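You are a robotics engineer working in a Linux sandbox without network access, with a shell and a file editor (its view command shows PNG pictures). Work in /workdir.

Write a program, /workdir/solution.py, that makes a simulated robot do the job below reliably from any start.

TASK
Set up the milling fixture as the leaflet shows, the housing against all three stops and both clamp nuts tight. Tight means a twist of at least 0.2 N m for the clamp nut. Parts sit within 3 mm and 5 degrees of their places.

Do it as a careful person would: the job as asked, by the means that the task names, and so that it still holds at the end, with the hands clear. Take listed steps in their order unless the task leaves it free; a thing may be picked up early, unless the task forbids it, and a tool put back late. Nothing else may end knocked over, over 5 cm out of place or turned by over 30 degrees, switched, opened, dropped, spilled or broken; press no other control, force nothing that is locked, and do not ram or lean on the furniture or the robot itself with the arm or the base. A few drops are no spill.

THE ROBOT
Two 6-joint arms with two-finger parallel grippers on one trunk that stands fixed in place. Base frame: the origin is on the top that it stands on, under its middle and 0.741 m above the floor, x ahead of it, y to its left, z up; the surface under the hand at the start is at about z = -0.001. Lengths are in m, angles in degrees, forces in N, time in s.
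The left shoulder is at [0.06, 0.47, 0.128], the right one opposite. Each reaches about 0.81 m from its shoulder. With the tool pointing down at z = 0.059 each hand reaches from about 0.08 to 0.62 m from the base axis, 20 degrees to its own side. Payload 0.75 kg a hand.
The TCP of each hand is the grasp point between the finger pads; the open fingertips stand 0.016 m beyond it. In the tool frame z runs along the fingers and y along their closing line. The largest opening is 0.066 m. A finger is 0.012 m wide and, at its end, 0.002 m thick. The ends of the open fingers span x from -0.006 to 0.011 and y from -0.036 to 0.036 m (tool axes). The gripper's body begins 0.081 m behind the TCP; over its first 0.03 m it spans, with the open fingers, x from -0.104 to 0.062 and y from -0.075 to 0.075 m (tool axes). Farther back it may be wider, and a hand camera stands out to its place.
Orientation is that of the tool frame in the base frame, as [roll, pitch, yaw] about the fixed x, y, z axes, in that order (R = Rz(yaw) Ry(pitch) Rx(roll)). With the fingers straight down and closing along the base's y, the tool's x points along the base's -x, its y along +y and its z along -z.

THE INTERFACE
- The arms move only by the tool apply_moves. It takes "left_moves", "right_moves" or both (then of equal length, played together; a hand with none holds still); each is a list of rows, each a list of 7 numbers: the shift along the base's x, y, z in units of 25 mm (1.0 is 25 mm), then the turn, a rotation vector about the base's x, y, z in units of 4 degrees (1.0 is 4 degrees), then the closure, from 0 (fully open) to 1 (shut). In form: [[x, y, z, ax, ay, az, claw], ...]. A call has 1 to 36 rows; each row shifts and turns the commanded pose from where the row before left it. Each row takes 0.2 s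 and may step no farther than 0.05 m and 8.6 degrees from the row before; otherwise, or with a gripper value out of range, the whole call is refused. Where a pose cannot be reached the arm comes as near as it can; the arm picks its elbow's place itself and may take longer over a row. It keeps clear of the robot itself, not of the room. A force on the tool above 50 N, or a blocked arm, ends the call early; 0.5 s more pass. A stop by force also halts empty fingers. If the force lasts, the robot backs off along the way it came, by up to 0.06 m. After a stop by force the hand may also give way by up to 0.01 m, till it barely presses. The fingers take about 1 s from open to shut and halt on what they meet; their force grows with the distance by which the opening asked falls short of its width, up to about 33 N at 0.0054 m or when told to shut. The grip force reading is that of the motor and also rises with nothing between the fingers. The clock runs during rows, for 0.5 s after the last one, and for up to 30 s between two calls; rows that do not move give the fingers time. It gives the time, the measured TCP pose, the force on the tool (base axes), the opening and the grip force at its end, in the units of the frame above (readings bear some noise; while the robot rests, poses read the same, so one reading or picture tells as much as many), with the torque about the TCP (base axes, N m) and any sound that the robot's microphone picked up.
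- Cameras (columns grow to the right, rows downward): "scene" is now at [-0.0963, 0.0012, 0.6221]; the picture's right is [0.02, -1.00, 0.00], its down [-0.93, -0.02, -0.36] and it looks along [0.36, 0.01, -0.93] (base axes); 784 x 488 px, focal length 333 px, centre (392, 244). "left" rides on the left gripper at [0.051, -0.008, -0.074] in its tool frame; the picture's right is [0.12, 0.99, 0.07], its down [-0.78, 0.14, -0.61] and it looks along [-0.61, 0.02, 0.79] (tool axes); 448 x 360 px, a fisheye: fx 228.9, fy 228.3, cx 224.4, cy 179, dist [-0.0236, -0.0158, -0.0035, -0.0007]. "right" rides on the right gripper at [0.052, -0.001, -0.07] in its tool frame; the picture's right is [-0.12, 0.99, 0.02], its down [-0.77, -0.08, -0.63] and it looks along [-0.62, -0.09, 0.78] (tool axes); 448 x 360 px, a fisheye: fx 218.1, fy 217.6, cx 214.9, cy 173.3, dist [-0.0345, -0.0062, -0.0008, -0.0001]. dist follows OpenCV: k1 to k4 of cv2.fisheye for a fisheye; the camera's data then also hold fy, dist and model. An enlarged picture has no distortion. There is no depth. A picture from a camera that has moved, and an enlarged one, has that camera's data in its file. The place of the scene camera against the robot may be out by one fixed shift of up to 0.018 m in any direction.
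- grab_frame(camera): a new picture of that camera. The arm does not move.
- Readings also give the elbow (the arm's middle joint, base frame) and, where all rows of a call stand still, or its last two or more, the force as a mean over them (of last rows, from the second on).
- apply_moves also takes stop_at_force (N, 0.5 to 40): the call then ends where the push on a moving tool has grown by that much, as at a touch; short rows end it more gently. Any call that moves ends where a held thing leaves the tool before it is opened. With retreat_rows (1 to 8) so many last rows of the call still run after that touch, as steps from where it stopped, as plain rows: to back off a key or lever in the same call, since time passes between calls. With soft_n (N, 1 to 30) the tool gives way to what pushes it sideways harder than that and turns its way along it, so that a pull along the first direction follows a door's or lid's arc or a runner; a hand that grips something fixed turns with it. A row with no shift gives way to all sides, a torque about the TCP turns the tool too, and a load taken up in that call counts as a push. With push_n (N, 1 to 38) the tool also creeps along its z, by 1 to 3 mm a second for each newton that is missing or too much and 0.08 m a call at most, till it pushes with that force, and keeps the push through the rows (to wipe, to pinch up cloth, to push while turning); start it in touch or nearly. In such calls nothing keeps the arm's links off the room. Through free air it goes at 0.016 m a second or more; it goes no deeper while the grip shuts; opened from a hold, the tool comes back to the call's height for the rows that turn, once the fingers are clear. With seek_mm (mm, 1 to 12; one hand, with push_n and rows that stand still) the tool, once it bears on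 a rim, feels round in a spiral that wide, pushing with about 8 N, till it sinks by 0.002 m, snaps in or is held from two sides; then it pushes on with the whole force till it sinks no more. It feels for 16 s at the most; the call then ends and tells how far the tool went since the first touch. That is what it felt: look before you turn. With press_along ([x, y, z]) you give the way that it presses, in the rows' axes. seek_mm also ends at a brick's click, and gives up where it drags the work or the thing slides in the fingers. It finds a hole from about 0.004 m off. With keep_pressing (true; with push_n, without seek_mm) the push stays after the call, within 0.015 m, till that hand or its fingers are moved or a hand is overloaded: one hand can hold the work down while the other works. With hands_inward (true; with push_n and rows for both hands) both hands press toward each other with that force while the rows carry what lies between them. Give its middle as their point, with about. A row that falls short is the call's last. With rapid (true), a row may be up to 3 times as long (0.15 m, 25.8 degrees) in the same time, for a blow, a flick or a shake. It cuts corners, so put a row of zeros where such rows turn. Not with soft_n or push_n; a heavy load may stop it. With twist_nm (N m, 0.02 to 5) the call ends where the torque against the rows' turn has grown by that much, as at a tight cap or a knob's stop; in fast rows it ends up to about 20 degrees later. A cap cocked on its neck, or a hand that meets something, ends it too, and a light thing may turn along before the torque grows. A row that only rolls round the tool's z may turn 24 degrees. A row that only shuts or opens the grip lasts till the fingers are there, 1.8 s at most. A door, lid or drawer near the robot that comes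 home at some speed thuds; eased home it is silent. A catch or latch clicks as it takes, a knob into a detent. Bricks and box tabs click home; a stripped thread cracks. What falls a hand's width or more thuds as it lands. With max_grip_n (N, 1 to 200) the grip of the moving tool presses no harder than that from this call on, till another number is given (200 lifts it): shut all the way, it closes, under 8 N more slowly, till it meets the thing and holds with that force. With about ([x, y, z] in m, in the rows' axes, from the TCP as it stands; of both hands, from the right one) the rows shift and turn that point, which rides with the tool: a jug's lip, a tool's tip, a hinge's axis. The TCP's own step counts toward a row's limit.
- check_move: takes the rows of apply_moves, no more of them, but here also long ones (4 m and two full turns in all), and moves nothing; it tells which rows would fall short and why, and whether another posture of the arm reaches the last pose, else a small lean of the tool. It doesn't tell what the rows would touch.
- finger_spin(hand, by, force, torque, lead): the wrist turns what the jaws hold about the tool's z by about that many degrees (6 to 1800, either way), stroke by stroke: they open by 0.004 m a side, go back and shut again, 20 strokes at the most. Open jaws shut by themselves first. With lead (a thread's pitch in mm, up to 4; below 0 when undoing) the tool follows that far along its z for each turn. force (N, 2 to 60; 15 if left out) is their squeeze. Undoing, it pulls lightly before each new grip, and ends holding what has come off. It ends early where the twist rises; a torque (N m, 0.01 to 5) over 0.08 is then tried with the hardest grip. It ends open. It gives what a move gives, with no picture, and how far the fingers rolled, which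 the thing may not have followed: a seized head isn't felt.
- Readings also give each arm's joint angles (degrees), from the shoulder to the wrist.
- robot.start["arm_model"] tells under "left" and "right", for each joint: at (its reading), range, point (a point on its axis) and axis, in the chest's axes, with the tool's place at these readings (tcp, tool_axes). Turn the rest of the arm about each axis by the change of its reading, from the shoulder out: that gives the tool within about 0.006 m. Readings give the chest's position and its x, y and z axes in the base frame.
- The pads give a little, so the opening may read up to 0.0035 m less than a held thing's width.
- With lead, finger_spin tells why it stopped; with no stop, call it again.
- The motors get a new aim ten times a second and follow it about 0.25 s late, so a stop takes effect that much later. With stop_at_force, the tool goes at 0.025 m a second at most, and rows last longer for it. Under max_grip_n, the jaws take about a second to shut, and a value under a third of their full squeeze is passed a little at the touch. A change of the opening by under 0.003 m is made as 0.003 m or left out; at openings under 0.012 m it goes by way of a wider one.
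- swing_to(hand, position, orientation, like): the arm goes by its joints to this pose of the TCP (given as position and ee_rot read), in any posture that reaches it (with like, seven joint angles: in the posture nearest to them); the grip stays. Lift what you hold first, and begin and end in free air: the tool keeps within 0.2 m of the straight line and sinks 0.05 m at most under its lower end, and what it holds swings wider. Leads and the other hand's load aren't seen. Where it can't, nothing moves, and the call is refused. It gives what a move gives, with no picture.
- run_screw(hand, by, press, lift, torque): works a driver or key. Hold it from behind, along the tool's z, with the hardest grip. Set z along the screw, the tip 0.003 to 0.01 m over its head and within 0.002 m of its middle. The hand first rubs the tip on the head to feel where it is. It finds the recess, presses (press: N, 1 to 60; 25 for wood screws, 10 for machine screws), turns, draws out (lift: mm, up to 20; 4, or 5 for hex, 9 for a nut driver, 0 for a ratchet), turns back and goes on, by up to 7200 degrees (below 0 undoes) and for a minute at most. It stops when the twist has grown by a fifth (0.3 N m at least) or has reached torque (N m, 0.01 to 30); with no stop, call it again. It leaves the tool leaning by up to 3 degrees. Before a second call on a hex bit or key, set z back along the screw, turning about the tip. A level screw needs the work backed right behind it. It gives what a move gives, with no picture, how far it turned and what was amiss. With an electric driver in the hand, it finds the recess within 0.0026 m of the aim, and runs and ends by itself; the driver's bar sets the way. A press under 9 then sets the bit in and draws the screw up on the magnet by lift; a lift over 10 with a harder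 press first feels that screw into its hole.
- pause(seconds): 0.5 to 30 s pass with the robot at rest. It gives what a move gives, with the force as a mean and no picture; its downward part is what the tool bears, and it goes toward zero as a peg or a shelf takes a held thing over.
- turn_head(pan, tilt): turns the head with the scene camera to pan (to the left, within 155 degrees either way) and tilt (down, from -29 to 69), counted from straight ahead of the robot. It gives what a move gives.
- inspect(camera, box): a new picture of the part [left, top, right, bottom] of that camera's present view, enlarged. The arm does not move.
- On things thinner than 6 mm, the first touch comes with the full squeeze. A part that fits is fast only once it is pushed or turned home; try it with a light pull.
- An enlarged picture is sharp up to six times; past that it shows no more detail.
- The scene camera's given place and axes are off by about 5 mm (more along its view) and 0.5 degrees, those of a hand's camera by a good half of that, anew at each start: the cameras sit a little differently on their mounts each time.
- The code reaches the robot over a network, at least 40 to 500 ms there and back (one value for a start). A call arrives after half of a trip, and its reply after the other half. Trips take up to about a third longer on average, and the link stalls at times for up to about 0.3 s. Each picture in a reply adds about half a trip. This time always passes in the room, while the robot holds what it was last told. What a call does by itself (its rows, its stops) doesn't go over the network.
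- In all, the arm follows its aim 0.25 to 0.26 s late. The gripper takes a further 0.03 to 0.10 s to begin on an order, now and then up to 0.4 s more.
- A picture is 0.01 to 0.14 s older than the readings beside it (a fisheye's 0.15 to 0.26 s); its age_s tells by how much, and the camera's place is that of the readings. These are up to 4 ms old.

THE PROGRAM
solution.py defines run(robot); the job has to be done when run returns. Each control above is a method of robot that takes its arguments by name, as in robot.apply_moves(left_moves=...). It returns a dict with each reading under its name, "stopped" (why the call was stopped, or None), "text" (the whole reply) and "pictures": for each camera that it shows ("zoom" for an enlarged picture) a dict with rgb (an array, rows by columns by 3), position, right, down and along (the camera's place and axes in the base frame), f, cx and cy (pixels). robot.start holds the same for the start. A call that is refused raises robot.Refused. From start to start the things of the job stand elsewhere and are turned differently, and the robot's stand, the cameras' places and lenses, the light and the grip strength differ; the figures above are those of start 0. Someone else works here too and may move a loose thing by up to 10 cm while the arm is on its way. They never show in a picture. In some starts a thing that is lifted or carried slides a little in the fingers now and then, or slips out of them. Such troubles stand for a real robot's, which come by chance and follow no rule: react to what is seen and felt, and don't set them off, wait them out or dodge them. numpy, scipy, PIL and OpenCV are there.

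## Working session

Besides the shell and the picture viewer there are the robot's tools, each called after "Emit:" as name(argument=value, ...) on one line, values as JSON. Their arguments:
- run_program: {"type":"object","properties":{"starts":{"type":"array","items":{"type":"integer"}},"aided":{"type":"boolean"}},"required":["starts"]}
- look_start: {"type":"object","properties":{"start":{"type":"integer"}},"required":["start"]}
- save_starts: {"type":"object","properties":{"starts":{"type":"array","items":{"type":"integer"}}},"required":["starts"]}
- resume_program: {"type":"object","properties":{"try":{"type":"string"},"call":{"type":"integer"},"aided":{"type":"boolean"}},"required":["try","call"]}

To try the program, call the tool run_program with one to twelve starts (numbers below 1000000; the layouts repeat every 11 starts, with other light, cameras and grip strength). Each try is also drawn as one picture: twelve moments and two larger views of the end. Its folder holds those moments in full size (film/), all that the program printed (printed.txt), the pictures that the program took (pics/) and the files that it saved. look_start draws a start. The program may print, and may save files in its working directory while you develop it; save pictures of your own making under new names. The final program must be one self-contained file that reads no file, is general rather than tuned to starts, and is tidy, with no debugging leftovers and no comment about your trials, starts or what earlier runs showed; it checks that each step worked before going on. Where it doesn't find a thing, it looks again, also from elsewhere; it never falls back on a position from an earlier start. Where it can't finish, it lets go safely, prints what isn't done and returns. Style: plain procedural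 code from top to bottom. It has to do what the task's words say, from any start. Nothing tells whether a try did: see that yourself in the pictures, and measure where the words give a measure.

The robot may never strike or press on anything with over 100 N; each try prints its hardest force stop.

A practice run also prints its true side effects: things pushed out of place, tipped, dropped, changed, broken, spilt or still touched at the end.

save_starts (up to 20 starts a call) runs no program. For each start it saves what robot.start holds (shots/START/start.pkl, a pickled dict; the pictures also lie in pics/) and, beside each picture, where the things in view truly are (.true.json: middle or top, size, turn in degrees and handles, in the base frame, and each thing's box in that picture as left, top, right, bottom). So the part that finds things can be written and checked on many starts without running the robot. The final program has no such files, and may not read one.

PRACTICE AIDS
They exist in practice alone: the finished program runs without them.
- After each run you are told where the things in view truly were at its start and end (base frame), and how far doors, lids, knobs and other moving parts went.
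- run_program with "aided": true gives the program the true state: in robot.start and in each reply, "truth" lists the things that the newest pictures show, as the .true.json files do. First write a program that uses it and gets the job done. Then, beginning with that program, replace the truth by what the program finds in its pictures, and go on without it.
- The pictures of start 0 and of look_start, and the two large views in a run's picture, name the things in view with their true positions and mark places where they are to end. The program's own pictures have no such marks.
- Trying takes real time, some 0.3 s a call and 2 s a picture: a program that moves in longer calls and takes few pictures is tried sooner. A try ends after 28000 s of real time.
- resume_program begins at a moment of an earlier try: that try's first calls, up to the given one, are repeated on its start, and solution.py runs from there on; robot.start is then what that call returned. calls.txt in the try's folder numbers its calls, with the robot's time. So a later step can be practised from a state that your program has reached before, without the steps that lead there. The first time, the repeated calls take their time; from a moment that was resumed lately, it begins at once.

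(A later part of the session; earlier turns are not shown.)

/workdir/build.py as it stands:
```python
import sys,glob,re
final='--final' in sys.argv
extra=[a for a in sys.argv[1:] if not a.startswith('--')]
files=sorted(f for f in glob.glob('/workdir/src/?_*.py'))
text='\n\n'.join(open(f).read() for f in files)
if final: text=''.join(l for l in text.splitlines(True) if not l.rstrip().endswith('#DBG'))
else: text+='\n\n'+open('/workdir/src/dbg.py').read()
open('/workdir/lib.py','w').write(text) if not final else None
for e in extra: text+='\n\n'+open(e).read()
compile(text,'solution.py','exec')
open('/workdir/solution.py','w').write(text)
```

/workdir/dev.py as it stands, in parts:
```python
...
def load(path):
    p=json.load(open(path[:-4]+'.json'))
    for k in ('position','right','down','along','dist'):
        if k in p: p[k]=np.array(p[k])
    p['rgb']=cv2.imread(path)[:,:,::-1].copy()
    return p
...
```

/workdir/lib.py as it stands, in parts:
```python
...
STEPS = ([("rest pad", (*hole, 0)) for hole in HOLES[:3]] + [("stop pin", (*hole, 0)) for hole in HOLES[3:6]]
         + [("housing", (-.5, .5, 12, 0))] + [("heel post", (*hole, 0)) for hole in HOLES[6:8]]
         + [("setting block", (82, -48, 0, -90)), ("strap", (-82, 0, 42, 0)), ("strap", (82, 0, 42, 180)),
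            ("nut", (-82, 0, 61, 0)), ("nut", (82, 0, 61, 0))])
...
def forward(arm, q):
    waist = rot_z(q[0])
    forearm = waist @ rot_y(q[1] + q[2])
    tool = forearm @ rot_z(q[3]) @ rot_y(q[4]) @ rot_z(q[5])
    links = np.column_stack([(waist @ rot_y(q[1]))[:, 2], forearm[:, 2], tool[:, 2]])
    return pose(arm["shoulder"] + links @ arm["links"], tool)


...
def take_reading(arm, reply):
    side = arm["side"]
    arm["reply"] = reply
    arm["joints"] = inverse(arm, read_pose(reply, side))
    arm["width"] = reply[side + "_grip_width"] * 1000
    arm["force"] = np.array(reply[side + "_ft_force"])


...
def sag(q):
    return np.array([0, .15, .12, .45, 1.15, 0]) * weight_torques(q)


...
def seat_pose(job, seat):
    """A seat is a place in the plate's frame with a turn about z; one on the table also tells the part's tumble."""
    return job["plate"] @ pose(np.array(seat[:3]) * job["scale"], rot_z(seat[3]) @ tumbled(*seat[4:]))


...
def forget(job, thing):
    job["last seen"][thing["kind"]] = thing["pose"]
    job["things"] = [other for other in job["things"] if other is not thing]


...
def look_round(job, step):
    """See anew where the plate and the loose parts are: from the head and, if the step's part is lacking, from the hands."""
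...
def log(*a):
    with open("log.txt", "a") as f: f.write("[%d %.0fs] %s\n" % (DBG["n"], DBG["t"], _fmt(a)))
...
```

```bash
cd /workdir && cat src/i_plan.py src/k_handle.py
```

```text
# ---------------------------------------------------------------- choosing grips and ways

# Leans of the hand against a part's axis, and the further ones that serve to raise a fallen part.
LEANS = [0, -12, 12, -24, 24, -36, 36]
SLANTS = [side * lean for lean in (41, 49, 60, 75, 90, 105, 120, 131, 139, 160) for side in (-1, 1)] + [180]


def lifted_off(job, arm, T, pull):
    """Poses that lead from T up over everything on the table, and by the given distance toward an easy reach."""
    rise = max(0, job["table"] + (150 if arm["held"] else 125) - apply(T, FINGERTIPS)[2])
    straight = rise
    while straight > 0 and leeway(arm, shifted(T, UP * straight), 35) < 0:
        straight -= 10
    inward = (arm["shoulder"] - T[:3, 3]) * [1, 1, 0]
    return [shifted(T, UP * max(straight, 0)), shifted(T, UP * rise + unit(inward) * np.clip(norm(inward) - 290, -pull, pull))]


def clear_way(job, arm, goal):
    """The poses on the plainest way to a goal that keeps the hand clear of everything."""
    here, around = tool_pose(arm), bodies(job)
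    width = max(arm["width"], WIDEST * (1 - arm["claw"]))

    def room(T):
        return min(hand_gaps(job, T, width, around).min(), 10 * leeway(arm, T, 35) + 25)

    enough, best = min(14, room(here) - 1, room(goal) - 1), (-np.inf, None)
    for pulls in sorted(itertools.product((0, 50, 120, 200), repeat=2), key=sum):
        way = [here, *lifted_off(job, arm, here, pulls[0]), *lifted_off(job, arm, goal, pulls[1])[::-1], goal]
        way = [b for a, b in zip([pose()] + way, way) if np.abs(a - b).max() > .01]
        least = min((room(T) for a, b in zip(way, way[1:]) for T in route(arm, a, b, 30)), default=enough)
        best = max(best, (least, way), key=lambda entry: entry[0])
        if least >= enough:
            break
    if pulls != (0, 0): trace("travel", pulls, best[0], enough)  #DBG
    return best[1][1:-1]


def travel(job, arm, goal):
    """Take the hand to a pose; where the arm falls short on the way, plan anew from there. Tells whether it arrived."""
    for _ in range(3):
        if move(arm, clear_way(job, arm, goal), 40):
            return move(arm, [goal], 20, rest=2)
        if arm["reply"]["stopped"]:
            break
    return False


def park(job, arm):
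    if norm((tool_pose(arm) - parking_pose(arm))[:3, 3]) > 40:
        travel(job, arm, parking_pose(arm))


def grip_pose(job, kind, along, lean):
    """The tool in an upright part's frame, closing along its y and leaning about that line."""
    height = SHAPES[kind]["grip_height"] * job["scale"] + 5 * (np.cos(lean * DEG) + abs(np.sin(lean * DEG)))
    return pose((along * job["scale"], 0, height), rot_y(180 + lean)) @ pose(-PADS)


def grips_on(job, kind, fallen):
    """The tool's poses in a part's frame. A fallen part may be taken from all round its waist, and crosswise too."""
    form = SHAPES[kind]
    grips = [grip_pose(job, kind, along, lean) for along in form["grips"] for lean in LEANS]
    turns = [rot_y(180 + lean) for lean in SLANTS]
    turns += [turn @ rot_y(lean) for turn in form["crosswise"] for lean in ([0] if form["round"] else LEANS + SLANTS)]
    for turn in turns if fallen else []:
        height = form["middle"][2] if abs(turn[2, 1]) > .5 else form["waist"]
        grips.append(pose(UP * (height * job["scale"] - 2 * turn[2, 2]), turn) @ pose(-PADS - 2 * UP))
    return grips + [grip @ pose(2 * FINGERTIPS * [1, 0, 0], rot_z(180)) for grip in grips if not form["round"]]


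def opening(span, spare):
    return min(WIDEST, span + spare)


def awkwardness(job, arm, T, width, around):
    """What speaks against working at a tool pose: a stretched or folded arm, and things close to the hand."""
    if min(leeway(arm, T), leeway(arm, shifted(T, UP * 45))) < 0:
        return np.inf
    q, gaps = joints_for(arm, T), hand_gaps(job, T, width, around)
    if gaps.min() < 0:
        return np.inf
    failures = sum(norm(to_vector(inv(T) @ U)) < 25 for U in job["failed"])
    return ((np.maximum(0, 12 - gaps) ** 2).sum() / 25 + (max(0, 55 - q[2]) / 15) ** 2 + (max(0, q[2] - 140) / 6) ** 2
            + (q[5] / 150) ** 4 + (q[3] / 40) ** 2 + (max(0, 55 - elbow_room(arm, q)) / 8) ** 2 + 6 * failures)


def holds(job, thing, seat, grips):
    """The ways in which either hand can hold a part at a seat or, with no seat given, where it is."""
    form, T, ways = SHAPES[thing["kind"]], seat_pose(job, seat) if seat else thing["pose"], []
    around = bodies_near(job, thing, T)
    spins = [T @ pose(rotation=rot_z(spin)) for spin in range(0, 360, 15 if form["round"] else 360)]
    for arm, (number, grip), held in itertools.product(job["arms"], enumerate(grips), spins):
        tool = held @ grip
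        if abs(tool[2, 1]) > .3 or tool[2, 2] > -.55:
            continue
        span = np.ptp(form["corners"] @ grip[:3, 1]) * job["scale"]
        cost = (awkwardness(job, arm, tool, opening(span, 12), around) + (angle_between(tool[:3, 2], -UP) / 22) ** 2
                + (tool[2, 1] / .12) ** 2 + (apply(grip, PADS)[0] / 12) ** 2 + 6 * abs(grip[2, 1]))
        if cost < np.inf:
            ways.append({"cost": cost, "arm": arm, "seat": seat, "pose": held, "grip": grip, "span": span,
                         "manner": (arm["side"], number)})
    return ways


def make_way(job, arm):
    for other in job["arms"]:
        if other is not arm:
            park(job, other)


def cramped(job, hold):
    """Ask the robot, once, whether the arm meets its own body at a hold or close to it. Gives that as a cost."""
    if "cramped" not in hold:
        arm, T = hold["arm"], hold["pose"] @ hold["grip"]
        make_way(job, arm)
        inward = unit((arm["shoulder"] - T[:3, 3]) * [1, 1, 0])
        high, *low = (joints_for(arm, shifted(T, step)) for step in (60 * UP, 40 * UP, -3 * UP, 9 * inward - 6 * UP))
        rows = rows_for(arm, [forward(arm, q - sag(q)) for q in (*np.linspace(arm["joints"], high, 5)[1:], *low)])
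        short = arm["robot"].check_move(**{arm["side"] + "_moves": rows})["text"].split("(")[0]
        hold["cramped"] = sum(cost for row, cost in (("5", np.inf), ("6", np.inf), ("7", 15)) if row in short)
        if hold["cramped"]: trace("refused", hold["cramped"], T[:3, 3], joints_for(arm, T).round(), short[26:])  #DBG
    return hold["cramped"]


def best_carry(job, starts, ends):
    """The least awkward pair of holds, at the start and at the end, with the same hand and grip."""
    pairs = [(a["cost"] + b["cost"], a, b) for a in starts for b in ends if a["manner"] == b["manner"]]
    best = {"cost": np.inf}
    for cost, a, b in sorted(pairs, key=lambda pair: pair[0]):
        for hold in (a, b):
            cost += cramped(job, hold) if cost < best["cost"] else 0
        if cost < best["cost"]:
            best = {"cost": cost, "arm": a["arm"], "grip": a["grip"], "seat": b["seat"], "from": a, "to": b}
    return best


def stroke_holds(job, thing, seat):
    """The nearer hand's holds on a nut at its seat, in the order of the longest clockwise stroke that it has room for."""
    def roll(hold):
        return joints_for(arm, hold["pose"] @ hold["grip"])[5]

    arm = min(job["arms"], key=lambda arm: norm(arm["shoulder"] - seat_pose(job, seat)[:3, 3]))
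    free = sorted((hold for hold in holds(job, thing, seat, [grip_pose(job, "nut", 0, 0)])
                   if hold["arm"] is arm and abs(roll(hold)) < 160 and cramped(job, hold) < np.inf), key=roll)
    return list(max(np.split(free, np.flatnonzero(np.diff([roll(hold) for hold in free]) > 20) + 1), key=len))


def free_spots(job, thing, y):
    """A few places on the table near the given y that have room for a part, in the plate's frame."""
    spots = ground((60, y - 160), (380, y + 161), 12) + UP * (job["table"] + 5)
    rim = (spots[:, None] + np.r_[ring(SHAPES[thing["kind"]]["size"] / 2, 0)[::2], [[0, 0, 0]]]).reshape(-1, 3)
    room = np.min([distances(rim, *body) for body in bodies(job, thing)], axis=0).reshape(len(spots), -1).min(1)
    drawback = np.abs(spots[:, 1] - y) / 8 + np.abs(spots[:, 0] - 200) / 20 - room
    chosen = []
    for spot in spots[room > 0][np.argsort(drawback[room > 0])]:
        if len(chosen) < 4 and all(norm(spot - other) > 45 for other in chosen):
            chosen.append(spot)
    return [apply(inv(job["plate"]), spot)[:2] / job["scale"] for spot in chosen]


def stopovers(job, thing):
    """Seats at which a part can be left for another grip or the other hand; a fallen one may be laid down anew."""
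    kind, form = thing["kind"], SHAPES[thing["kind"]]
    seats = [(*hole, 0) for hole in HOLES[10:] if form["round"] and form["pegged"]]
    spots, tumbles = free_spots(job, thing, 0), [(0, 0)]
    if not upright(thing["pose"]):
        spots += free_spots(job, thing, 190 * np.sign(thing["pose"][1, 3]))
        tumbles += [tumble for tumble in form["tumbles"] if tumble[0] % 90 == 0]
    for spot, tumble in itertools.product(spots, tumbles):
        yaws = range(0, 360, 45 if shows_turn(form, tumbled(*tumble)) else 360)
        seats += [(*spot, resting_height(kind, tumble) - PLATE_HEIGHT, yaw, *tumble) for yaw in yaws]
    return [seat for seat in seats if all(other["seat"] != seat for other in job["things"])]


def by_stopovers(job, thing, grips, ends):
    """The holds at all stopovers, each with the cost of the best way on from there to one of the ends."""
    stops = {seat: holds(job, thing, seat, grips) for seat in stopovers(job, thing)}
    between = []
    for _ in range(3):
        togo = {hold["manner"]: hold["cost"] for hold in sorted(ends + between, key=lambda hold: -hold["cost"])}
        between = []
        for seat, ways in stops.items():
            onward = min((hold["cost"] + togo.get(hold["manner"], np.inf) for hold in ways), default=np.inf)
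            on_its_pegs = SHAPES[thing["kind"]]["pegged"] and seat[4:] == (0, 0)
            between += [dict(hold, cost=hold["cost"] + onward + 5 + 20 * on_its_pegs) for hold in ways]
    return between


def plan_carry(job, thing, seat):
    """The next carry that takes a part toward its seat, straight or by stopovers; None if there is none."""
    grips = grips_on(job, thing["kind"], not upright(thing["pose"]))
    starts = [arm["hold"] for arm in job["arms"] if arm["held"] is thing] or holds(job, thing, None, grips)
    stroke = stroke_holds(job, thing, seat) if thing["kind"] == "nut" else []
    ends = stroke[:max(1, len(stroke) - 14)] if thing["kind"] == "nut" else holds(job, thing, seat, grips)
    best = best_carry(job, starts, ends)
    if starts and best["cost"] > 30:
        best = best_carry(job, starts, ends + by_stopovers(job, thing, grips, ends))
    if best["cost"] == np.inf:
        log("NO PLAN", thing["kind"], len(starts), len(ends), thing["pose"][:3, 3], "up", thing["pose"][2, :3])  #DBG
        return None
    back = inv(seat_pose(job, best["seat"]))
    log("plan", thing["kind"], thing["pose"][:3, 3].round(), "up", thing["pose"][2, :3].round(1), "->", np.round(best["seat"]), best["from"]["manner"], "lean %.0f" % angle_between(best["grip"][:3, 2], -UP), "span %.0f" % best["from"]["span"], "cost", best["cost"], *[joints_for(best["arm"], best[k]["pose"] @ best["grip"]).round() for k in ("from", "to")])  #DBG
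    return dict(best, spin=back @ best["to"]["pose"], stroke=[back @ hold["pose"] for hold in stroke])


def first_with_room(job, ways):
    """Of the least awkward holds, the first at which the arm keeps clear of its own body; None if there is none."""
    ways = sorted((hold for hold in ways if hold["cost"] < np.inf), key=lambda hold: hold["cost"])
    return next((hold for hold in ways[:60] if not cramped(job, hold)), None)


def plan_push(job, thing):
    """The stroke of the shut fingertips that best takes a part toward more room; None if there is none."""
    arm, around = job["arms"][int(thing["pose"][1, 3] < 0)], bodies_near(job, thing, thing["pose"])
    corners = apply(thing["pose"], SHAPES[thing["kind"]]["corners"] * job["scale"])
    middle, pushes = middle_of(job, thing["kind"], thing["pose"]), []
    for way in ring(1, 0)[::2]:
        room = [min(distances(corners + way * length, *body).min() for body in around) for length in (0, 15, 30, 45)]
        gain = room[-1] + min(norm((middle + way * 45 - arm["shoulder"])[:2]), 220)
        rear = corners[corners @ way < (corners @ way).min() + 3].mean(0)
        tip = np.r_[(rear - 9 * way)[:2], middle[2] - 2]
        if min(room) < min(room[0], 0) - 1.5 or norm((tip - arm["shoulder"])[:2]) < 135:
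            continue
        for roll, lean, turn in itertools.product((-25, 0, 25), (-35, 0, 35), (0, 90, 180, 270)):
            slant = pose((0, -roll / 8, 0), rot_x(roll) @ rot_y(180 + lean) @ rot_z(turn))
            start = pose(tip, rot_z(heading(way))) @ slant @ pose(-FINGERTIPS)
            if awkwardness(job, arm, start, 2, around) < np.inf:
                cost = np.mean([awkwardness(job, arm, shifted(start, way * length), 2, around) for length in (0, 25, 50)])
                pushes.append({"cost": cost + abs(np.cross(rear - middle, way)[2]) - gain, "arm": arm, "pose": start,
                               "grip": pose(), "way": way * 50})
    return first_with_room(job, pushes)


def plan_pinch(job, thing):
    """The best pinch, from any side, that takes a part out of a tight spot to a free one; None if there is none."""
    arm, T, pinches = job["arms"][int(thing["pose"][1, 3] < 0)], thing["pose"], []
    solids, frame = placed(job, thing["kind"], T)
    points, around = apply(frame, SHAPES[thing["kind"]]["edges"][:, :3]), bodies_near(job, thing, T)
    for piece, yaw, lean, roll in itertools.product(solids, range(0, 360, 10), (-48, -36, -20, 0, 20, 36), (-15, 0, 15)):
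        tool = pose(apply(frame, piece["middle"]), rot_z(yaw) @ rot_x(roll) @ rot_y(180 + lean)) @ pose(-PADS - 2 * UP)
        along, across = (apply(inv(tool), points) - PADS).T[:2]
        across = across[np.abs(along) < 9]
        tool, span = tool @ pose((0, (across.min() + across.max()) / 2, 0)), np.ptp(across)
        askew = np.arccos(min(1, np.abs(tool[:3, 1] @ T[:3, :3]).max())) / DEG
        cost = awkwardness(job, arm, tool, span + 10, around) if span < WIDEST - 10 else np.inf
        pinches.append({"cost": cost + (askew + abs(roll)) / 4 + 5 * (piece is not solids[0]), "arm": arm, "pose": T,
                        "grip": inv(T) @ tool, "span": span})
    pinch = first_with_room(job, pinches)
    rests = [pose((*seat_pose(job, (*spot, 0, 0))[:2, 3], T[2, 3] + job["table"] - points[:, 2].min()), rot_z(yaw) @ T[:3, :3])
             for spot in free_spots(job, thing, 150 * np.sign(T[1, 3])) for yaw in range(0, 360, 30)]
    costs = [awkwardness(job, arm, U @ pinch["grip"], WIDEST, bodies_near(job, thing, U)) for U in rests if pinch]
    if min(costs, default=np.inf) == np.inf:
        return None
    log("PINCH", pinch["cost"], "span", pinch["span"], "at", apply(pinch["grip"], PADS), "closing", pinch["grip"][:3, 1], joints_for(arm, T @ pinch["grip"]).round(), "to", rests[np.argmin(costs)][:3, 3], min(costs))  #DBG
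    return {"arm": arm, "grip": pinch["grip"], "from": pinch, "rest": rests[np.argmin(costs)]}
# ---------------------------------------------------------------- taking and seating a part

OFF_THE_STOPS = np.array([2.5, -2.5, 0])


def holding(arm):
    return -5 < arm["width"] - arm["hold"]["span"] < 2


def back_off(arm, height):
    move(arm, [shifted(tool_pose(arm), UP * 14)], 5, touching=True)
    return move(arm, [shifted(tool_pose(arm), UP * (height - 14))], 15, rest=2)


def depth_of(job, kind, T, tool):
    """How far the fingertips are under the top of a part."""
    return apply(T, SHAPES[kind]["corners"] * job["scale"])[:, 2].max() - apply(tool, FINGERTIPS)[2] + 5 * abs(tool[2, 0])


def near_seat(job, thing, seat):
    return upright(thing["pose"]) and norm((thing["pose"] - seat_pose(job, seat))[:3, 3]) < 12


def approach(job, thing, carry):
    """Take the open hand close over a part and look at it. Tells whether it is there."""
    arm, kind, seat = carry["arm"], thing["kind"], thing["meant for"]
    arm["hold"], thing["pose"] = carry["from"], carry["from"]["pose"]
    depth = depth_of(job, kind, thing["pose"], thing["pose"] @ carry["grip"])
    arm["claw"] = 1 - opening(arm["hold"]["span"], 14) / WIDEST
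    return (travel(job, arm, shifted(thing["pose"] @ carry["grip"], UP * (depth + 30))) and look_at(job, arm, thing, 12)
            and move(arm, [shifted(thing["pose"] @ carry["grip"], UP * (depth + 8))], 10, rest=2)
            and (not near_seat(job, thing, seat) or look_at_seat(job, arm, seat)) and look_at(job, arm, thing, 4))


def take_hold(job, thing, carry):
    """Grip the part under the hand. Tells whether the hand then holds it."""
    arm, kind = carry["arm"], thing["kind"]
    grasp = thing["pose"] @ carry["grip"]
    depth = depth_of(job, kind, thing["pose"], grasp)
    if (settle(arm, shifted(grasp, UP * (depth + 6)), (1.2, 4))
            and move(arm, [shifted(grasp, UP * 2.5)], 5, stop_at_force=18) and settle(arm, grasp, (.8, .9))):
        set_opening(arm, 0)
        log("gripped", arm["width"] - arm["hold"]["span"], to_vector(inv(grasp) @ tool_pose(arm)), arm["force"])  #DBG
    if arm["claw"] < 1 or not holding(arm):
        set_opening(arm, opening(arm["hold"]["span"], 14))
        back_off(arm, depth + 25)
        return False
    slip = to_vector(inv(grasp) @ tool_pose(arm))
    arm.update(held=thing, grip=carry["grip"] @ from_vector(slip * [1, 0, 1, 0, 1, 0]))
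    look_at_held(job, arm, resting=True)
    return True


def lead_ins(job, kind, seat):
    """How high over its seat a part comes level with what guides it, and how high the close fit begins."""
    heights = {"housing": (14, 0), "strap": (STUD_TOP - seat[2], STUD_SHOULDER - seat[2]), "nut": (STUD_TOP - seat[2],) * 2}
    return np.array(heights.get(kind, (SHANK_LENGTH, SHANK_LENGTH))) * job["scale"] * (not on_the_table(seat))


def held_height(arm, goal):
    return (tool_pose(arm) @ inv(arm["grip"]) - goal)[2, 3]


def feel_down(arm, goal, height):
    """Lower the held part till it touches or has sunk to a height over its goal."""
    aim = dipped(arm, tool_pose(arm), 4)
    for _ in range(8):
        aim = dipped(arm, aim, 3)
        moved = move(arm, [aim], 4, touching=True)
        trace("feel", (tool_pose(arm) @ inv(arm["grip"]) - goal)[:3, 3], (tool_pose(arm) - aim)[2, 3], arm["force"])  #DBG
        if not moved or held_height(arm, goal) < height or (tool_pose(arm) - aim)[2, 3] + arm["force"][2] / 2 > 7:
            return


def push_home(arm, goal):
    """Press a part that has entered straight down to its seat."""
    for beyond in (1.5, 4, 7):
        aim = shifted(tool_pose(arm), -UP * (held_height(arm, goal) + beyond))
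        aim[:2, 3] = (aim + goal @ arm["grip"])[:2, 3] / 2
        move(arm, [aim], 4, touching=True, stop_at_force=22)
        trace("home", (tool_pose(arm) @ inv(arm["grip"]) - goal)[:3, 3], arm["force"])  #DBG
        if held_height(arm, goal) < .8:
            return


def bring_down(job, carry):
    """Lift the held part, take it over its seat and lower it there, still in the fingers. Tells whether it went in."""
    arm, seat = carry["arm"], carry["seat"]
    kind = arm["held"]["kind"]
    guide, entry = lead_ins(job, kind, seat)
    spin = shifted(carry["spin"], OFF_THE_STOPS * (kind == "housing"))
    back_off(arm, 30)
    drop_hook(job, arm, 0)  #DBG
    above = shifted(seat_pose(job, seat) @ spin @ arm["grip"], UP * max(entry + 30, guide + 25))
    if not (holding(arm) and travel(job, arm, above)):
        return False
    drop_hook(job, arm, 1)  #DBG
    for attempt in range(7):
        if not (holding(arm) and look_at_held(job, arm) and (on_the_table(seat) or look_at_seat(job, arm, seat))):
            return False
        goal = seat_pose(job, seat) @ spin
        if leeway(arm, goal @ arm["grip"]) < -4 or clearance(job, goal @ arm["grip"], arm["width"]) < -3:
            log("STOP swung too far", leeway(arm, goal @ arm["grip"]), clearance(job, goal @ arm["grip"], arm["width"]))  #DBG
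            return False
        if attempt == 0:
            move(arm, [shifted(goal @ arm["grip"], UP * (guide + 10))], 8, rest=2)
            continue
        aside = rot_z(heading(tool_pose(arm)[:, 1]) + (0, 0, 0, 90, 270, 0, 180)[attempt])[:, 0] * (attempt > 2)
        over = dipped(arm, shifted(goal @ arm["grip"], UP * (entry - .5) + aside), -5)
        end = apply(inv(arm["grip"]), -UP * entry * SHAPES[kind]["pegged"])
        if guide > entry:
            settle(arm, shifted(goal @ arm["grip"], UP * (guide + 5)), (.8, 2.5), end)
            move(arm, [shifted(over, UP * 2)], 5, stop_at_force=18)
        settle(arm, over, (.45 if entry else 1, 2.2), end, sunk=7)
        if kind == "nut" and entry:
            feel_down(arm, goal, -NUT_TRAVEL)
            if start_nut(job, carry):
                return holding(arm)
        else:
            feel_down(arm, goal, entry - 3 if entry else -4)
            if entry and held_height(arm, goal) < entry - 2:
                push_home(arm, goal)
            if held_height(arm, goal) < 3.5:
                return holding(arm)
        log("MISSED", attempt, held_height(arm, goal))  #DBG
        move(arm, [shifted(tool_pose(arm), UP * 7), shifted(goal @ arm["grip"], UP * (guide + 10))], 5, rest=2)
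    return False


def press_to_stops(job, arm, seat):
    """Slide the held housing along its pads to the stops, then push it into their corner with the front finger alone."""
    def press(*beyond):
        move(arm, [shifted(goal, job["plate"][:3, :3] @ beyond)], 2, rest=1, touching=True)
        trace("press", to_vector(inv(job["plate"]) @ tool_pose(arm) @ inv(arm["grip"])), arm["force"] @ job["plate"][:3, :3], arm["width"])  #DBG

    goal = seat_pose(job, seat) @ arm["grip"]
    goal[2, 3] = tool_pose(arm)[2, 3]
    press(2, 2, -1.5)
    press(-2.5, 3, -1.5)
    set_opening(arm, opening(arm["hold"]["span"], 6))
    press(-3.5, 7.5, -1)
    press(-3.5, 10, -1)
    press(-3, .5, 0)
    job["presses"] += 1


def let_go(job, arm, kind):
    """Take the strain off the hand, open it and draw it up."""
    here = tool_pose(arm)
    move(arm, [here], touching=True)
    set_opening(arm, opening(arm["hold"]["span"], 11))
    arm["held"] = None
    back_off(arm, depth_of(job, kind, here @ inv(arm["grip"]), here) + 12)


def put_down(job, thing, carry):
    """Seat the held part, let go of it and look at it. Tells whether it is there."""
    arm, seat, kind = carry["arm"], carry["seat"], thing["kind"]
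    pressing = kind == "housing" and seat == thing["meant for"]
    if not (pressing and near_seat(job, thing, seat) or bring_down(job, carry)):
        return False
    if pressing:
        press_to_stops(job, arm, seat)
    let_go(job, arm, kind)
    thing["pose"], thing["seat"] = seat_pose(job, seat), None if on_the_table(seat) else seat
    return (on_the_table(seat) or look_at_seat(job, arm, seat)) and look_at(job, arm, thing, 5)


def put_back(job, arm):
    """Set the held part down where it is noted to rest."""
    thing = arm["held"]
    goal = thing["pose"] @ arm["grip"]
    if any(travel(job, arm, shifted(goal, UP * 45)) for _ in range(3)):
        settle(arm, shifted(goal, UP * 26), (.6, 3))
    move(arm, [shifted(tool_pose(arm), UP * (goal - tool_pose(arm))[2, 3])], 4, stop_at_force=15)
    let_go(job, arm, thing["kind"])


def nudge(job, thing):
    """Push a part a little way into the open."""
    push = plan_push(job, thing)
    if push:
        arm, start = push["arm"], push["pose"]
        log("NUDGE", push["way"], start[:3, 2], push["cost"])  #DBG
        arm["claw"] = .96
        if (travel(job, arm, shifted(start, UP * 45)) and settle(arm, shifted(start, UP * 25), (1.2, 4))
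                and move(arm, [shifted(start, UP * 2.5)], 5, stop_at_force=15) and settle(arm, start, (1.5, 1))):
            move(arm, [shifted(start, push["way"])], 4, stop_at_force=15)
        back_off(arm, 45)
        job["failed"].append(start)


def fish_out(job, thing):
    """Get a part that no proper grip reaches out of its tight spot: lift it by a pinch if can be, else push it."""
    pinch = plan_pinch(job, thing)
    if not pinch:
        nudge(job, thing)
    elif approach(job, thing, pinch) and take_hold(job, thing, pinch):
        back_off(pinch["arm"], 30)
        thing["pose"] = pinch["rest"]
        put_back(job, pinch["arm"])
    else:
        job["failed"].append(pinch["from"]["pose"] @ pinch["grip"])
```

```bash
cd /workdir && ls runs | tail -30 && sed -n 275,310p runs/037_start51/calls.txt
```

```text
034_start39
034_start40
034_start41
034_start42
034_start43
034_start44
034_start45
034_start46
036_start39
036_start44
037_start47
037_start48
037_start49
037_start50
037_start51
037_start52
037_start53
037_start54
037_start55
037_start56
037_start57
038_start51
039_start1
040_start0
041_start1
042_start2
043_start8
044_start5
045_start0
046_start51
275 345.5 s apply_moves
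276 347.3 s apply_moves
277 347.6 s inspect
278 349.5 s apply_moves
279 349.7 s inspect
280 350.8 s apply_moves
281 351.8 s apply_moves
282 353.7 s apply_moves
283 354.6 s apply_moves
284 356.0 s apply_moves
285 356.4 s inspect
286 358.2 s apply_moves
287 359.6 s apply_moves
288 361.9 s apply_moves
289 365.7 s apply_moves
290 365.9 s inspect
291 366.3 s inspect
292 366.7 s inspect
293 367.0 s inspect
294 367.4 s inspect
295 367.7 s inspect
296 368.1 s inspect
297 368.4 s inspect
298 368.8 s inspect
299 369.2 s inspect
300 391.9 s apply_moves
301 392.1 s inspect
302 400.2 s apply_moves
303 400.4 s inspect
304 426.0 s check_move
305 426.2 s check_move
306 426.4 s check_move
307 426.8 s check_move
308 427.0 s check_move
309 427.2 s check_move
310 427.4 s check_move
```

```bash
cd /workdir && cat src/h_survey.py && grep -n "STEPS" src/b_shapes.py && python3 - <<'E'
import pickle,numpy as np
import lib
d=pickle.load(open('runs/046_start51/ck77.pkl','rb'))
print(d.keys())
for t in d['things']: print(t['kind'],t['pose'][:3,3].round(), [k for k in t])
print(lib.STEPS)
print(d['plate'].round(2))
E
sed -n 225,275p runs/037_start51/calls.txt | tr '\n' ';'
```

```text
# ---------------------------------------------------------------- finding the parts

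def pixel_index(view, points):
    return tuple(np.clip(project(view, points)[:, ::-1] + .5, 0, np.array(view["rgb"].shape[:2]) - 1).astype(int).T)


def tints(view, points):
    if "tints" not in view:
        view["tints"] = cv2.blur(view["tone"], (5, 5)) @ np.float32([[1 / 3, 1, 0], [1 / 3, -1, 1], [1 / 3, 0, -1]])
    return view["tints"][pixel_index(view, points)]


def changed(view, points):
    """Which points look otherwise than at the start."""
    return view["change"][pixel_index(view, points)] > .12 if "change" in view else np.zeros(len(points))


def has_colour(view, points, colour):
    """Which points show a colour. Where the picture has changed a part may lie that mirrors other things than before."""
    middle, spread = COLOURS[colour]
    return (np.abs(tints(view, points) - view["grey"] - middle) / spread).max(1) < 1 + 1.2 * changed(view, points)


def plate_grey(job, view):
    spots = np.array(list(itertools.product(range(-120, 121, 20), (-58, -30, 8, 58), [0])))
    return np.median(tints(view, apply(job["plate"], spots * job["scale"])), axis=0)


def ground(low, high, cell):
    return np.mgrid[low[0]:high[0]:cell, low[1]:high[1]:cell, 0:1].reshape(3, -1).T


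def table_views(job):
    """Enlarged pictures of the table from the head, each with the places that it is to be searched at."""
    views = []
    for x, y in itertools.product((-140, 150, 440), (-620, -207, 207)):
        view = scene_view(job, box_corners((x - 30, y - 30, 0), (min(x + 320, 690), y + 445, 50)))
        change = np.abs(cv2.blur(view["tone"] - job["first tones"].setdefault((x, y), view["tone"]), (5, 5))).max(2)
        view.update(grey=job["grey"], change=cv2.blur(change, (7, 7)))
        places = ground((x, y), (min(x + 290, 660), y + 415), 2.5)
        beside_the_mast = (places[:, 0] > 50) | (np.abs(places[:, 1]) > 50)
        likely = (np.abs(places[:, 0] - 175) < 270) | changed(view, places + UP * (job["table"] + 8))
        views.append(dict(view, places=places[beside_the_mast & likely]))
    return views


def distinct(entries, apart, most):
    """The best of entries that begin with a score and a pose, without those that are much the same as a better one."""
    chosen = []
    for score, T, *rest in sorted(entries, key=lambda entry: -entry[0]):
        if len(chosen) < most and all(norm((T - U)[:3, 3]) > apart or (T * U)[:3, :3].sum() < 2 for _, U, *_ in chosen):
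            chosen.append((score, T, *rest))
    return chosen


def search(job, views, kind, rests, around, cell=2.5, most=8):
    """Pairs of score and pose for a shape in one of the poses that it can rest in. What is new in a picture counts more."""
    form, scale = SHAPES[kind], job["scale"]
    top, rough, found = apply(rests[0], form["corners"] * scale)[:, 2].max(), [], []
    for view in views:
        free = view["places"][~hidden(view["places"] + UP * top, view["pose"][:3, 3], around)]
        for rest in rests:
            places = free
            for spot, colour in form["spots"]:
                places = places[has_colour(view, places + apply(scaled(rest, scale), spot), colour)]
            patches = places[:, :2] // (60 * cell) @ [100, 1]
            for near in (places[patches == patch] for patch in np.unique(patches)):
                frame, new = shifted(rest, near.mean(0)), .15 * changed(view, near + middle_of(job, kind, rest))
                scores = new + sweep(view, form, scaled(frame, scale), floor_under(frame), near - near.mean(0), cell)
                rough += [(scores[i], shifted(rest, near[i]), view, new[i]) for i in np.argsort(-scores)[:40] if scores[i] > .15]
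    for _, T, view, new in distinct(rough, .3 * form["size"], most):
        T, score = refine([(view, floor_under(T) + around)], form, T, scale, resting_freedom(form, T, 2 * cell, 5), 1.5 * cell)
        shown, whole = (len(seen_edges(view, form, scaled(T, scale), floor_under(T) + others)[0]) for others in (around, []))
        found.append((score * min(1, 1.3 * shown / max(whole, 1)) + new, T))
    return found


def resting_poses(job, kind, tumble=(), height=0):
    """A part turned all round at a height over the table or, if it has tumbled, with its lowest spot on the table."""
    corners = SHAPES[kind]["corners"] @ tumbled(*tumble).T
    origin = -corners[corners[:, 2] < corners[:, 2].min() + .1].mean(0) if tumble else UP * height
    T = pose(UP * job["table"] + origin * job["scale"], tumbled(*tumble))
    return [pose(rotation=rot_z(yaw)) @ T for yaw in np.arange(0, 360, 7.5 if shows_turn(SHAPES[kind], T) else 360)]


def on_top(job, view, lowest=0):
    """A view whose places are raised where a rack, the plate or the housing stands."""
    places = view["places"] + UP * lowest * job["scale"]
    housings = [placed(job, "housing", thing["pose"]) for thing in job["things"] if thing["kind"] == "housing"]
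    for solids, frame in [*job["racks"], placed(job, "plate", job["plate"]), *housings]:
        top = apply(frame, solids[0]["corners"])[:, 2].max()
        places[distances(places * [1, 1, 0] + UP * (top - 1), solids[:1], frame) < 0, 2] = top - job["table"]
    return dict(view, places=places)


def seen_at(job, views, kind, T, around=()):
    """How well a part shows close to a pose, and its pose there."""
    view = min(views, key=lambda view: norm(view["places"] - T[:3, 3], axis=1).min())
    freedom = resting_freedom(SHAPES[kind], T, 2, 2)
    return refine([(view, [*floor_under(T), *around])], SHAPES[kind], T, job["scale"], freedom, 2.5)[::-1]


def sightings(job, views, kind, step):
    """Pairs of score and pose for the parts of a kind. Once a step is in hand they may have fallen, or be in its seat."""
    form, around = SHAPES[kind], [body for body in bodies(job, racks=False) if body[0] is not MAST]
    if not step:
        return search(job, views, kind, resting_poses(job, kind, height=form["pegged"] * RACK_HEIGHT), around)
    raised = [on_top(job, view, resting_height(kind, ())) for view in views]
    finds = search(job, raised, kind, resting_poses(job, kind), around)
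    raised = [on_top(job, view) for view in views]
    for tumble in form["tumbles"]:
        rests = resting_poses(job, kind, tumble)
        finds += [(score - (.08 if tumble[0] % 90 else .03), T) for score, T in search(job, raised, kind, rests, around)]
    for height in {"strap": (0, 10), "nut": (0, -3, -6)}.get(kind, [0]) if step[0] == kind else []:
        finds.append(seen_at(job, views, kind, shifted(seat_pose(job, step[1]), UP * height), around))
    return finds


def stands_alone(job, kind, T):
    """Whether a part at T neither cuts into a known thing nor is one of its own kind seen at a wrong height."""
    middle = middle_of(job, kind, T)
    inside = middle + .7 * (np.r_[apply(T, SHAPES[kind]["solids"][0]["corners"] * job["scale"]), [middle]] - middle)
    in_line = np.r_[inside, middle + np.outer(np.arange(-32, 33, 4), unit(job["camera"][:3, 3] - middle))]
    gaps = [distances(in_line if thing["kind"] == kind else inside, *placed(job, thing["kind"], thing["pose"]))
            for thing in job["things"]]
    gaps += [distances(inside, solids[:1], frame) + 6 for solids, frame in (*job["racks"], placed(job, "plate", job["plate"]))]
    return np.concatenate(gaps).min() > 0


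def watch(job, aim, distance, sides):
    """Take the nearer hand to look at a spot on a slant, from the easiest of some sides. Gives that arm, or None."""
    arm = job["arms"][int(aim[1] < 0)]
    make_way(job, arm)
    arm["claw"] = 0.0
    goals = [pointing_down(aim + rot_z(side) @ [-.55, 0, .84] * (distance + more), side) for more in (0, 50) for side in sides]
    room = [min(5, leeway(arm, T), clearance(job, T, WIDEST) - 8, norm((T[:3, 3] - arm["shoulder"])[:2]) - 180) for T in goals]
    return arm if max(room) > 0 and travel(job, arm, goals[np.argmax(room)]) else None


def fit_at_rest(job, kind, T, sights, tilt):
    """Fit a part to several views. Gives how much of their edges it explains, less if it leans, its score and its pose."""
    form, scale = SHAPES[kind], job["scale"]
    T = refine(sights, form, T, scale, on_a_top(T, 3, 5 * shows_turn(form, T), 3, tilt), 3)[0]
    gap = apply(T, form["corners"] * scale)[:, 2].min() - job["table"]
    if gap < 3:
        T = refine(sights, form, shifted(T, -gap * UP), scale, on_a_top(T, 2, 3 * shows_turn(form, T), .15), 2)[0]
    scores = np.array([refine([sight], form, T, scale, np.eye(6)[:, :3] * .4, 1)[1] for sight in sights])
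    counts = [len(seen_edges(view, form, scaled(T, scale), others)[0]) + 1 for view, others in sights]
    leaning = np.abs(T[2, :3]).max() < .9999
    return (scores - .35 - .04 * leaning) @ counts * stands_alone(job, kind, T), np.average(scores, weights=counts), T


def best_pose(job, kind, middle, sights):
    """Of all poses that a part can rest in near a place, the one that the views bear out best; None if none fits."""
    form, scale, fits = SHAPES[kind], job["scale"], []
    shifts = np.mgrid[-20:21:2.5, -20:21:2.5, -25:26:2.5].reshape(3, -1).T
    for tumble in [(), *form["tumbles"]]:
        lowest, finds = resting_height(kind, tumble) * scale + job["table"] - 2, []
        for rest in resting_poses(job, kind, tumble):
            T = shifted(rest, middle - middle_of(job, kind, rest))
            steps = shifts[shifts[:, 2] + T[2, 3] > min(lowest, T[2, 3] + 20)]
            scores = sum(sweep(view, form, scaled(T, scale), others[:1] + floor_under(T), steps, 2.5) for view, others in sights)
            finds += [(scores[i], shifted(T, steps[i])) for i in np.argsort(-scores)[:30]]
        fits += [fit_at_rest(job, kind, T, sights, tilt) for _, T in distinct(finds, 6, 3) for tilt in (0, 6)]
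    for m, s, T in sorted(fits, key=lambda fit: -fit[0])[:3]: trace("fit", m, s, middle_of(job, kind, T), "up", T[2, :3], versus(job, kind, T))  #DBG
    DBG["fits"] = fits  #DBG
    explained, score, T = max(fits, key=lambda fit: fit[0])
    return T if explained > len(sights) * max(6, form["size"] / 3 - 9) and score > .39 else None


def examine(job, kind, T):
    """Look with a hand from two sides, across its length if can be, at what may be a part. Gives its pose, or None."""
    middle, reach, sights = middle_of(job, kind, T), SHAPES[kind]["size"] / 3 + 18, []
    sides = heading(T[:, 0]) + np.array([65, -65, 115, -115, 90, -90, 35, -35, 145, -145, 0, 180])
    for _ in range(2):
        arm = watch(job, middle, 110, sides)
        if arm:
            sights.append((hand_view(arm, box_corners(middle - reach, middle + reach)), [own_fingers(arm), *bodies(job)]))
            sides = sides[np.abs(wrapped(sides - heading(-tool_pose(arm)[:, 0]))) > 58]
    log("EXAMINE", kind, middle, [view["id"] for view, _ in sights], versus(job, kind, T))  #DBG
    return best_pose(job, kind, middle, sights) if sights else None


def survey(job, views, step=None):
    """Add the lacking parts to the known things, the likeliest first. Once a step is in hand, each is examined first."""
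    found, examined = [], []
    for kind in lacking(job):
        for score, T in sightings(job, views, kind, step):
            found.append((score - min(.2, norm((T - job["last seen"].get(kind, T))[:2, 3]) / 1500), score, kind, T))
    for _, score, kind, T in sorted(found, key=lambda entry: -entry[0]):
        middle = middle_of(job, kind, T)
        if stands_alone(job, kind, T) and score > .27: trace("survey", kind, score, T[:3, 3], _, "up", T[2, :3], kind in lacking(job), versus(job, kind, T))  #DBG
        if score < .3 or kind not in lacking(job) or not stands_alone(job, kind, T):
            continue
        if step:
            if len(examined) > 7 or any(other == kind and norm(middle - place) < 18 for other, place in examined):
                continue
            examined.append((kind, middle))
            T = examine(job, kind, T)
        if T is not None:
            job["things"].append({"kind": kind, "pose": T, "seat": None, "done": False, "meant for": step and step[1],
                                  "examined": bool(step)})


def find_plate(job):
    """Find the plate again from the head, with whatever is on it by now."""
    def fit(T):
        parts = [placed(job, thing["kind"], T @ inv(here) @ thing["pose"]) for thing in job["things"] if thing["seat"]]
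        return refine([(view, parts)], SHAPES["plate"], T, job["scale"], on_a_top(T, 4, 1), 5)

    here = job["plate"]
    view = scene_view(job, here[:3, 3] + box_corners((-190, -270, 0), (190, 270, 0)))
    fits = [fit(here)]
    log("plate from the head", fits[0][1], (fits[0][0] - here)[:3, 3])  #DBG
    if fits[0][1] < .5:
        view.update(places=ground(here[:2, 3] - 130, here[:2, 3] + 130, 3), grey=job["grey"])
        rests = [pose(UP * here[2, 3], rot_z(turn) @ here[:3, :3]) for turn in range(-50, 51, 2)]
        fits += [fit(T) for _, T in search(job, [view], "plate", rests, [], 3, 3)]
        log("PLATE searched", [(f[1], (f[0] - here)[:3, 3]) for f in fits])  #DBG
    plate, score = max(fits, key=lambda entry: entry[1])
    if score > .35:
        set_plate(job, plate)


def hand_table_views(job):
    """Pictures of the table from the hands, for what the head can't see."""
    views = []
    for y, x in itertools.product((-450, -225, 0, 225, 450), (70, 290)):
        aim = np.array([x, y, job["table"]])
        arm = watch(job, aim, 240, range(0, 360, 30))
        if arm:
            view = hand_view(arm, aim + box_corners((-140, -140, 0), (140, 140, 30)))
            views.append(dict(view, places=ground(aim - 115, aim + 115, 2.5), grey=arm["grey"]))
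    return views


def find_leaflet(job):
    view = scene_view(job, np.array([(260, -420, 0), (260, 420, 0), (560, -380, 200), (560, 380, 200)]))
    view.update(places=ground((240, -260), (560, 300), 8), grey=job["grey"])
    rests = [pose(UP * job["table"], rot_z(yaw) * size / job["scale"])
             for yaw in range(-118, -61, 4) for size in np.arange(.91, 1.1, .03)]
    for _, T in search(job, [view], "leaflet", rests, [], 8, 1):
        log("leaflet", _, T[:3, 3], heading(T[:, 0]))  #DBG
        job["things"] = [{"kind": "leaflet", "pose": T, "seat": None, "done": True}]


def find_wall(job):
    """A wall stands a little beyond the table's right edge, which may be out of view. Gives its frame, with y into the room."""
    view = scene_view(job, box_corners((150, -850, 0), (480, -430, 0)))
    x, y = np.mgrid[190:430:8, -800:-490:3]
    warmth = tints(view, np.c_[x.ravel(), y.ravel(), np.full(x.size, job["table"])])[:, 1:].sum(1).reshape(x.shape)
    edge = y[0, ndimage.gaussian_filter1d(warmth, 3, order=1, mode="nearest").argmax(1)]
    slope, offset = theilslopes(edge, x[:, 0])[:2]
    log("wall", offset, slope, np.median(np.abs(edge - offset - slope * x[:, 0])))  #DBG
    if np.median(np.abs(edge - offset - slope * x[:, 0])) > 8:
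        slope, offset = 0, y.min()
    return pose((0, min(offset - 45, -590), 0), rot_z(np.arctan(slope) / DEG))


def note_racks(job):
    """The racks lie under the rows of pegged parts."""
    feet = [thing["pose"][:3, 3] for thing in job["things"] if SHAPES[thing["kind"]]["pegged"]]
    for a, b in itertools.combinations(feet, 2):
        length = norm(b - a) / job["scale"]
        if length < 74:
            frame = scaled(pose(a, rot_z(heading(b - a))), job["scale"])
            job["racks"].append(([cuboid(-34, length + 34, -24, 24, -RACK_HEIGHT, 0, 99)], frame))
119:STEPS = ([("rest pad", (*hole, 0)) for hole in HOLES[:3]] + [("stop pin", (*hole, 0)) for hole in HOLES[3:6]]
dict_keys(['things', 'racks', 'failed', 'last seen', 'twists', 'presses', 'checked', 'arms', 'lens', 'camera', 'first plate', 'sight', 'fit', 'plate', 'scale', 'table', 'grey'])
leaflet [ 417. -154.   -4.] ['kind', 'pose', 'seat', 'done']
strap [  -4. -210.   -5.] ['kind', 'pose', 'seat', 'done', 'meant for', 'examined']
strap [ 185. -519.   -5.] ['kind', 'pose', 'seat', 'done', 'meant for', 'examined']
stop pin [163. 289.  14.] ['kind', 'pose', 'seat', 'done', 'meant for', 'examined']
stop pin [360. 153.  14.] ['kind', 'pose', 'seat', 'done', 'meant for', 'examined']
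stop pin [ 324. -364.   14.] ['kind', 'pose', 'seat', 'done', 'meant for', 'examined']
rest pad [344. 198.  14.] ['kind', 'pose', 'seat', 'done', 'meant for', 'examined']
nut [ 53. 187.  -5.] ['kind', 'pose', 'seat', 'done', 'meant for', 'examined']
nut [116.  99.  -5.] ['kind', 'pose', 'seat', 'done', 'meant for', 'examined']
rest pad [179. 245.  14.] ['kind', 'pose', 'seat', 'done', 'meant for', 'examined']
housing [ 144. -317.   -5.] ['kind', 'pose', 'seat', 'done', 'meant for', 'examined']
rest pad [196. 200.  14.] ['kind', 'pose', 'seat', 'done', 'meant for', 'examined']
heel post [326. 242.  14.] ['kind', 'pose', 'seat', 'done', 'meant for', 'examined']
setting block [ 309. -478.   14.] ['kind', 'pose', 'seat', 'done', 'meant for', 'examined']
heel post [ 318. -412.   14.] ['kind', 'pose', 'seat', 'done', 'meant for', 'examined']
[('rest pad', (np.float64(-38.0), np.float64(18.0), np.float64(0.0), 0)), ('rest pad', (np.float64(-38.0), np.float64(-18.0), np.float64(0.0), 0)), ('rest pad', (np.float64(38.0), np.float64(0.0), np.float64(0.0), 0)), ('stop pin', (np.float64(-34.0), np.float64(38.0), np.float64(0.0), 0)), ('stop pin', (np.float64(34.0), np.float64(38.0), np.float64(0.0), 0)), ('stop pin', (np.float64(-60.0), np.float64(-21.0), np.float64(0.0), 0)), ('housing', (-0.5, 0.5, 12, 0)), ('heel post', (np.float64(-118.0), np.float64(0.0), np.float64(0.0), 0)), ('heel post', (np.float64(118.0), np.float64(0.0), np.float64(0.0), 0)), ('setting block', (82, -48, 0, -90)), ('strap', (-82, 0, 42, 0)), ('strap', (82, 0, 42, 180)), ('nut', (-82, 0, 61, 0)), ('nut', (82, 0, 61, 0))]
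[[ -0.01   1.     0.   193.17]
 [ -1.    -0.01   0.   -94.81]
 [  0.     0.     1.    15.75]
 [  0.     0.     0.     1.  ]]
225 277.4 s apply_moves;226 279.3 s apply_moves;227 280.3 s apply_moves;228 281.6 s apply_moves;229 282.5 s apply_moves;230 283.6 s apply_moves;231 285.6 s apply_moves;232 286.9 s apply_moves;233 287.1 s inspect;234 287.5 s inspect;235 289.5 s apply_moves;236 297.1 s apply_moves;237 297.4 s check_move;238 297.6 s check_move;239 300.3 s apply_moves;240 302.1 s apply_moves;241 302.3 s inspect;242 304.2 s apply_moves;243 304.4 s inspect;244 306.3 s apply_moves;245 307.2 s apply_moves;246 308.1 s apply_moves;247 309.1 s apply_moves;248 310.5 s apply_moves;249 310.7 s inspect;250 312.3 s apply_moves;251 313.9 s apply_moves;252 316.8 s apply_moves;253 319.0 s apply_moves;254 319.2 s inspect;255 319.7 s inspect;256 321.6 s apply_moves;257 321.9 s inspect;258 322.4 s inspect;259 323.5 s apply_moves;260 324.5 s apply_moves;261 325.4 s apply_moves;262 326.3 s apply_moves;263 327.8 s apply_moves;264 329.4 s apply_moves;265 330.4 s apply_moves;266 331.5 s apply_moves;267 333.3 s apply_moves;268 334.6 s apply_moves;269 334.8 s inspect;270 335.3 s inspect;271 337.4 s apply_moves;272 342.3 s apply_moves;273 342.6 s check_move;274 342.8 s check_move;275 345.5 s apply_moves;
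```

```bash
cd /workdir && grep -n "def forget" -A8 src/*.py && cat > x14.py <<'E'
_open = open_steps
def work(job, _work=work):
    global open_steps
    for a in job["arms"]:
        take_reading(a, job["robot"].start)
        a["command"] = forward(a, a["joints"] - sag(a["joints"])); a["offset"] = np.zeros(6); a["claw"] = 0.0
    pads = [t for t in job["things"] if t["kind"] == "rest pad"]
    pins = [t for t in job["things"] if t["kind"] == "stop pin"]
    lost = min(pins, key=lambda t: t["pose"][0, 3]); pins = [t for t in pins if t is not lost]
    for t, st in zip(pads + pins, STEPS):
        t.update(pose=seat_pose(job, st[1]), seat=st[1], done=True)
    forget(job, lost)
    first = _open(job)[0]
    open_steps = lambda job: [s for s in _open(job) if s == first]
    look_round(job, first)
    _work(job)
def final_report(job): log("END", len(open_steps(job)))
def gap_report(job): pass
E
echo "046_start51 77" >> resume.txt; python3 build.py x14.py; cat f3.sh
```

```text
src/j_look.py:42:def forget(job, thing):
src/j_look.py-43-    job["last seen"][thing["kind"]] = thing["pose"]
src/j_look.py-44-    job["things"] = [other for other in job["things"] if other is not thing]
src/j_look.py-45-
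src/j_look.py-46-
src/j_look.py-47-def grip_freedom(grip, shifts, turns):
src/j_look.py-48-    """The freedom of a part in the fingers, from its spread along and about the tool's axes."""
src/j_look.py-49-    axes, pads = grip[:3, :3], apply(grip, PADS)
src/j_look.py-50-    return np.block([[axes, np.cross(pads, axes.T).T * DEG], [0 * axes, axes]]) * np.r_[shifts, turns]
for d in "$@"; do for e in runs/${d}_start*; do echo "== $e"; grep -h "PINCH\|NUDGE\|NO PLAN\|gripped\|STOP\|not settled\|MISSED\|END\|\] plan\|HEARD\|HAND V" $e/log.txt | tr -s ' ' | sed 's/\(\.[0-9]\)[0-9]*/\1/g' | cut -c1-135 | head -${N:-14}; done; done
```

Emit:
resume_program(try="037_start51", call=289, aided=true)

```text
start 51: the program ran to its end; ended at 2192 s after 625 calls; force stops 0; side effects: none; picture: runs/047_start51/film.png
truly, at the start (base frame, m): fixture plate middle [0.193, -0.095, 0.035], turned -90.0 degrees; rest pad middle [0.342, 0.198, 0.013], turned -14.0 degrees; rest pad middle [0.178, 0.245, 0.013], turned 45.0 degrees; rest pad middle [0.195, 0.2, 0.013], turned 0.0 degrees; stop pin middle [0.359, 0.153, 0.02], turned -19.0 degrees; stop pin middle [0.323, -0.364, 0.02], turned 107.0 degrees; stop pin middle [0.161, 0.29, 0.02], turned 120.0 degrees; heel post middle [0.325, 0.243, 0.028], turned -64.0 degrees; heel post middle [0.317, -0.411, 0.028], turned 65.0 degrees; setting block middle [0.308, -0.478, 0.021], turned 82.0 degrees; bearing housing middle [0.143, -0.316, 0.009], turned -63.0 degrees; strap clamp middle [-0.005, -0.21, 0.0], turned -63.0 degrees; strap clamp middle [0.185, -0.518, 0.0], turned -85.0 degrees; clamp nut middle [0.052, 0.187, 0.002], turned -54.0 degrees; clamp nut middle [0.116, 0.099, 0.002], turned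 -62.0 degrees; heel block middle [0.315, -0.431, 0.004], turned -98.0 degrees
truly, at the end (base frame, m): fixture plate middle [0.193, -0.095, 0.035], turned -90.0 degrees; rest pad middle [0.193, -0.131, 0.015], turned -14.0 degrees; rest pad middle [0.175, -0.058, 0.015], turned -45.0 degrees; rest pad middle [0.21, -0.059, 0.015], turned -45.0 degrees; stop pin middle [0.229, -0.062, 0.022], turned 41.0 degrees; stop pin middle [0.229, -0.127, 0.022], turned 77.0 degrees; stop pin middle [0.181, 0.432, 0.004], turned 90.0 degrees; heel post middle [0.325, 0.245, 0.028], turned -65.0 degrees; heel post middle [0.317, -0.411, 0.028], turned 65.0 degrees; setting block middle [0.308, -0.478, 0.021], turned 82.0 degrees; bearing housing middle [0.143, -0.316, 0.009], turned -63.0 degrees; strap clamp middle [-0.005, -0.21, 0.0], turned -63.0 degrees; strap clamp middle [0.185, -0.518, 0.0], turned -85.0 degrees; clamp nut middle [0.052, 0.187, 0.002], turned -54.0 degrees; clamp nut middle [0.116, 0.099, 0.002], turned -62.0 degrees; heel block middle [0.315, -0.431, 0.004], turned -98.0 degrees
Not done: the stop pin at (-60, -21) mm on the plate.
```

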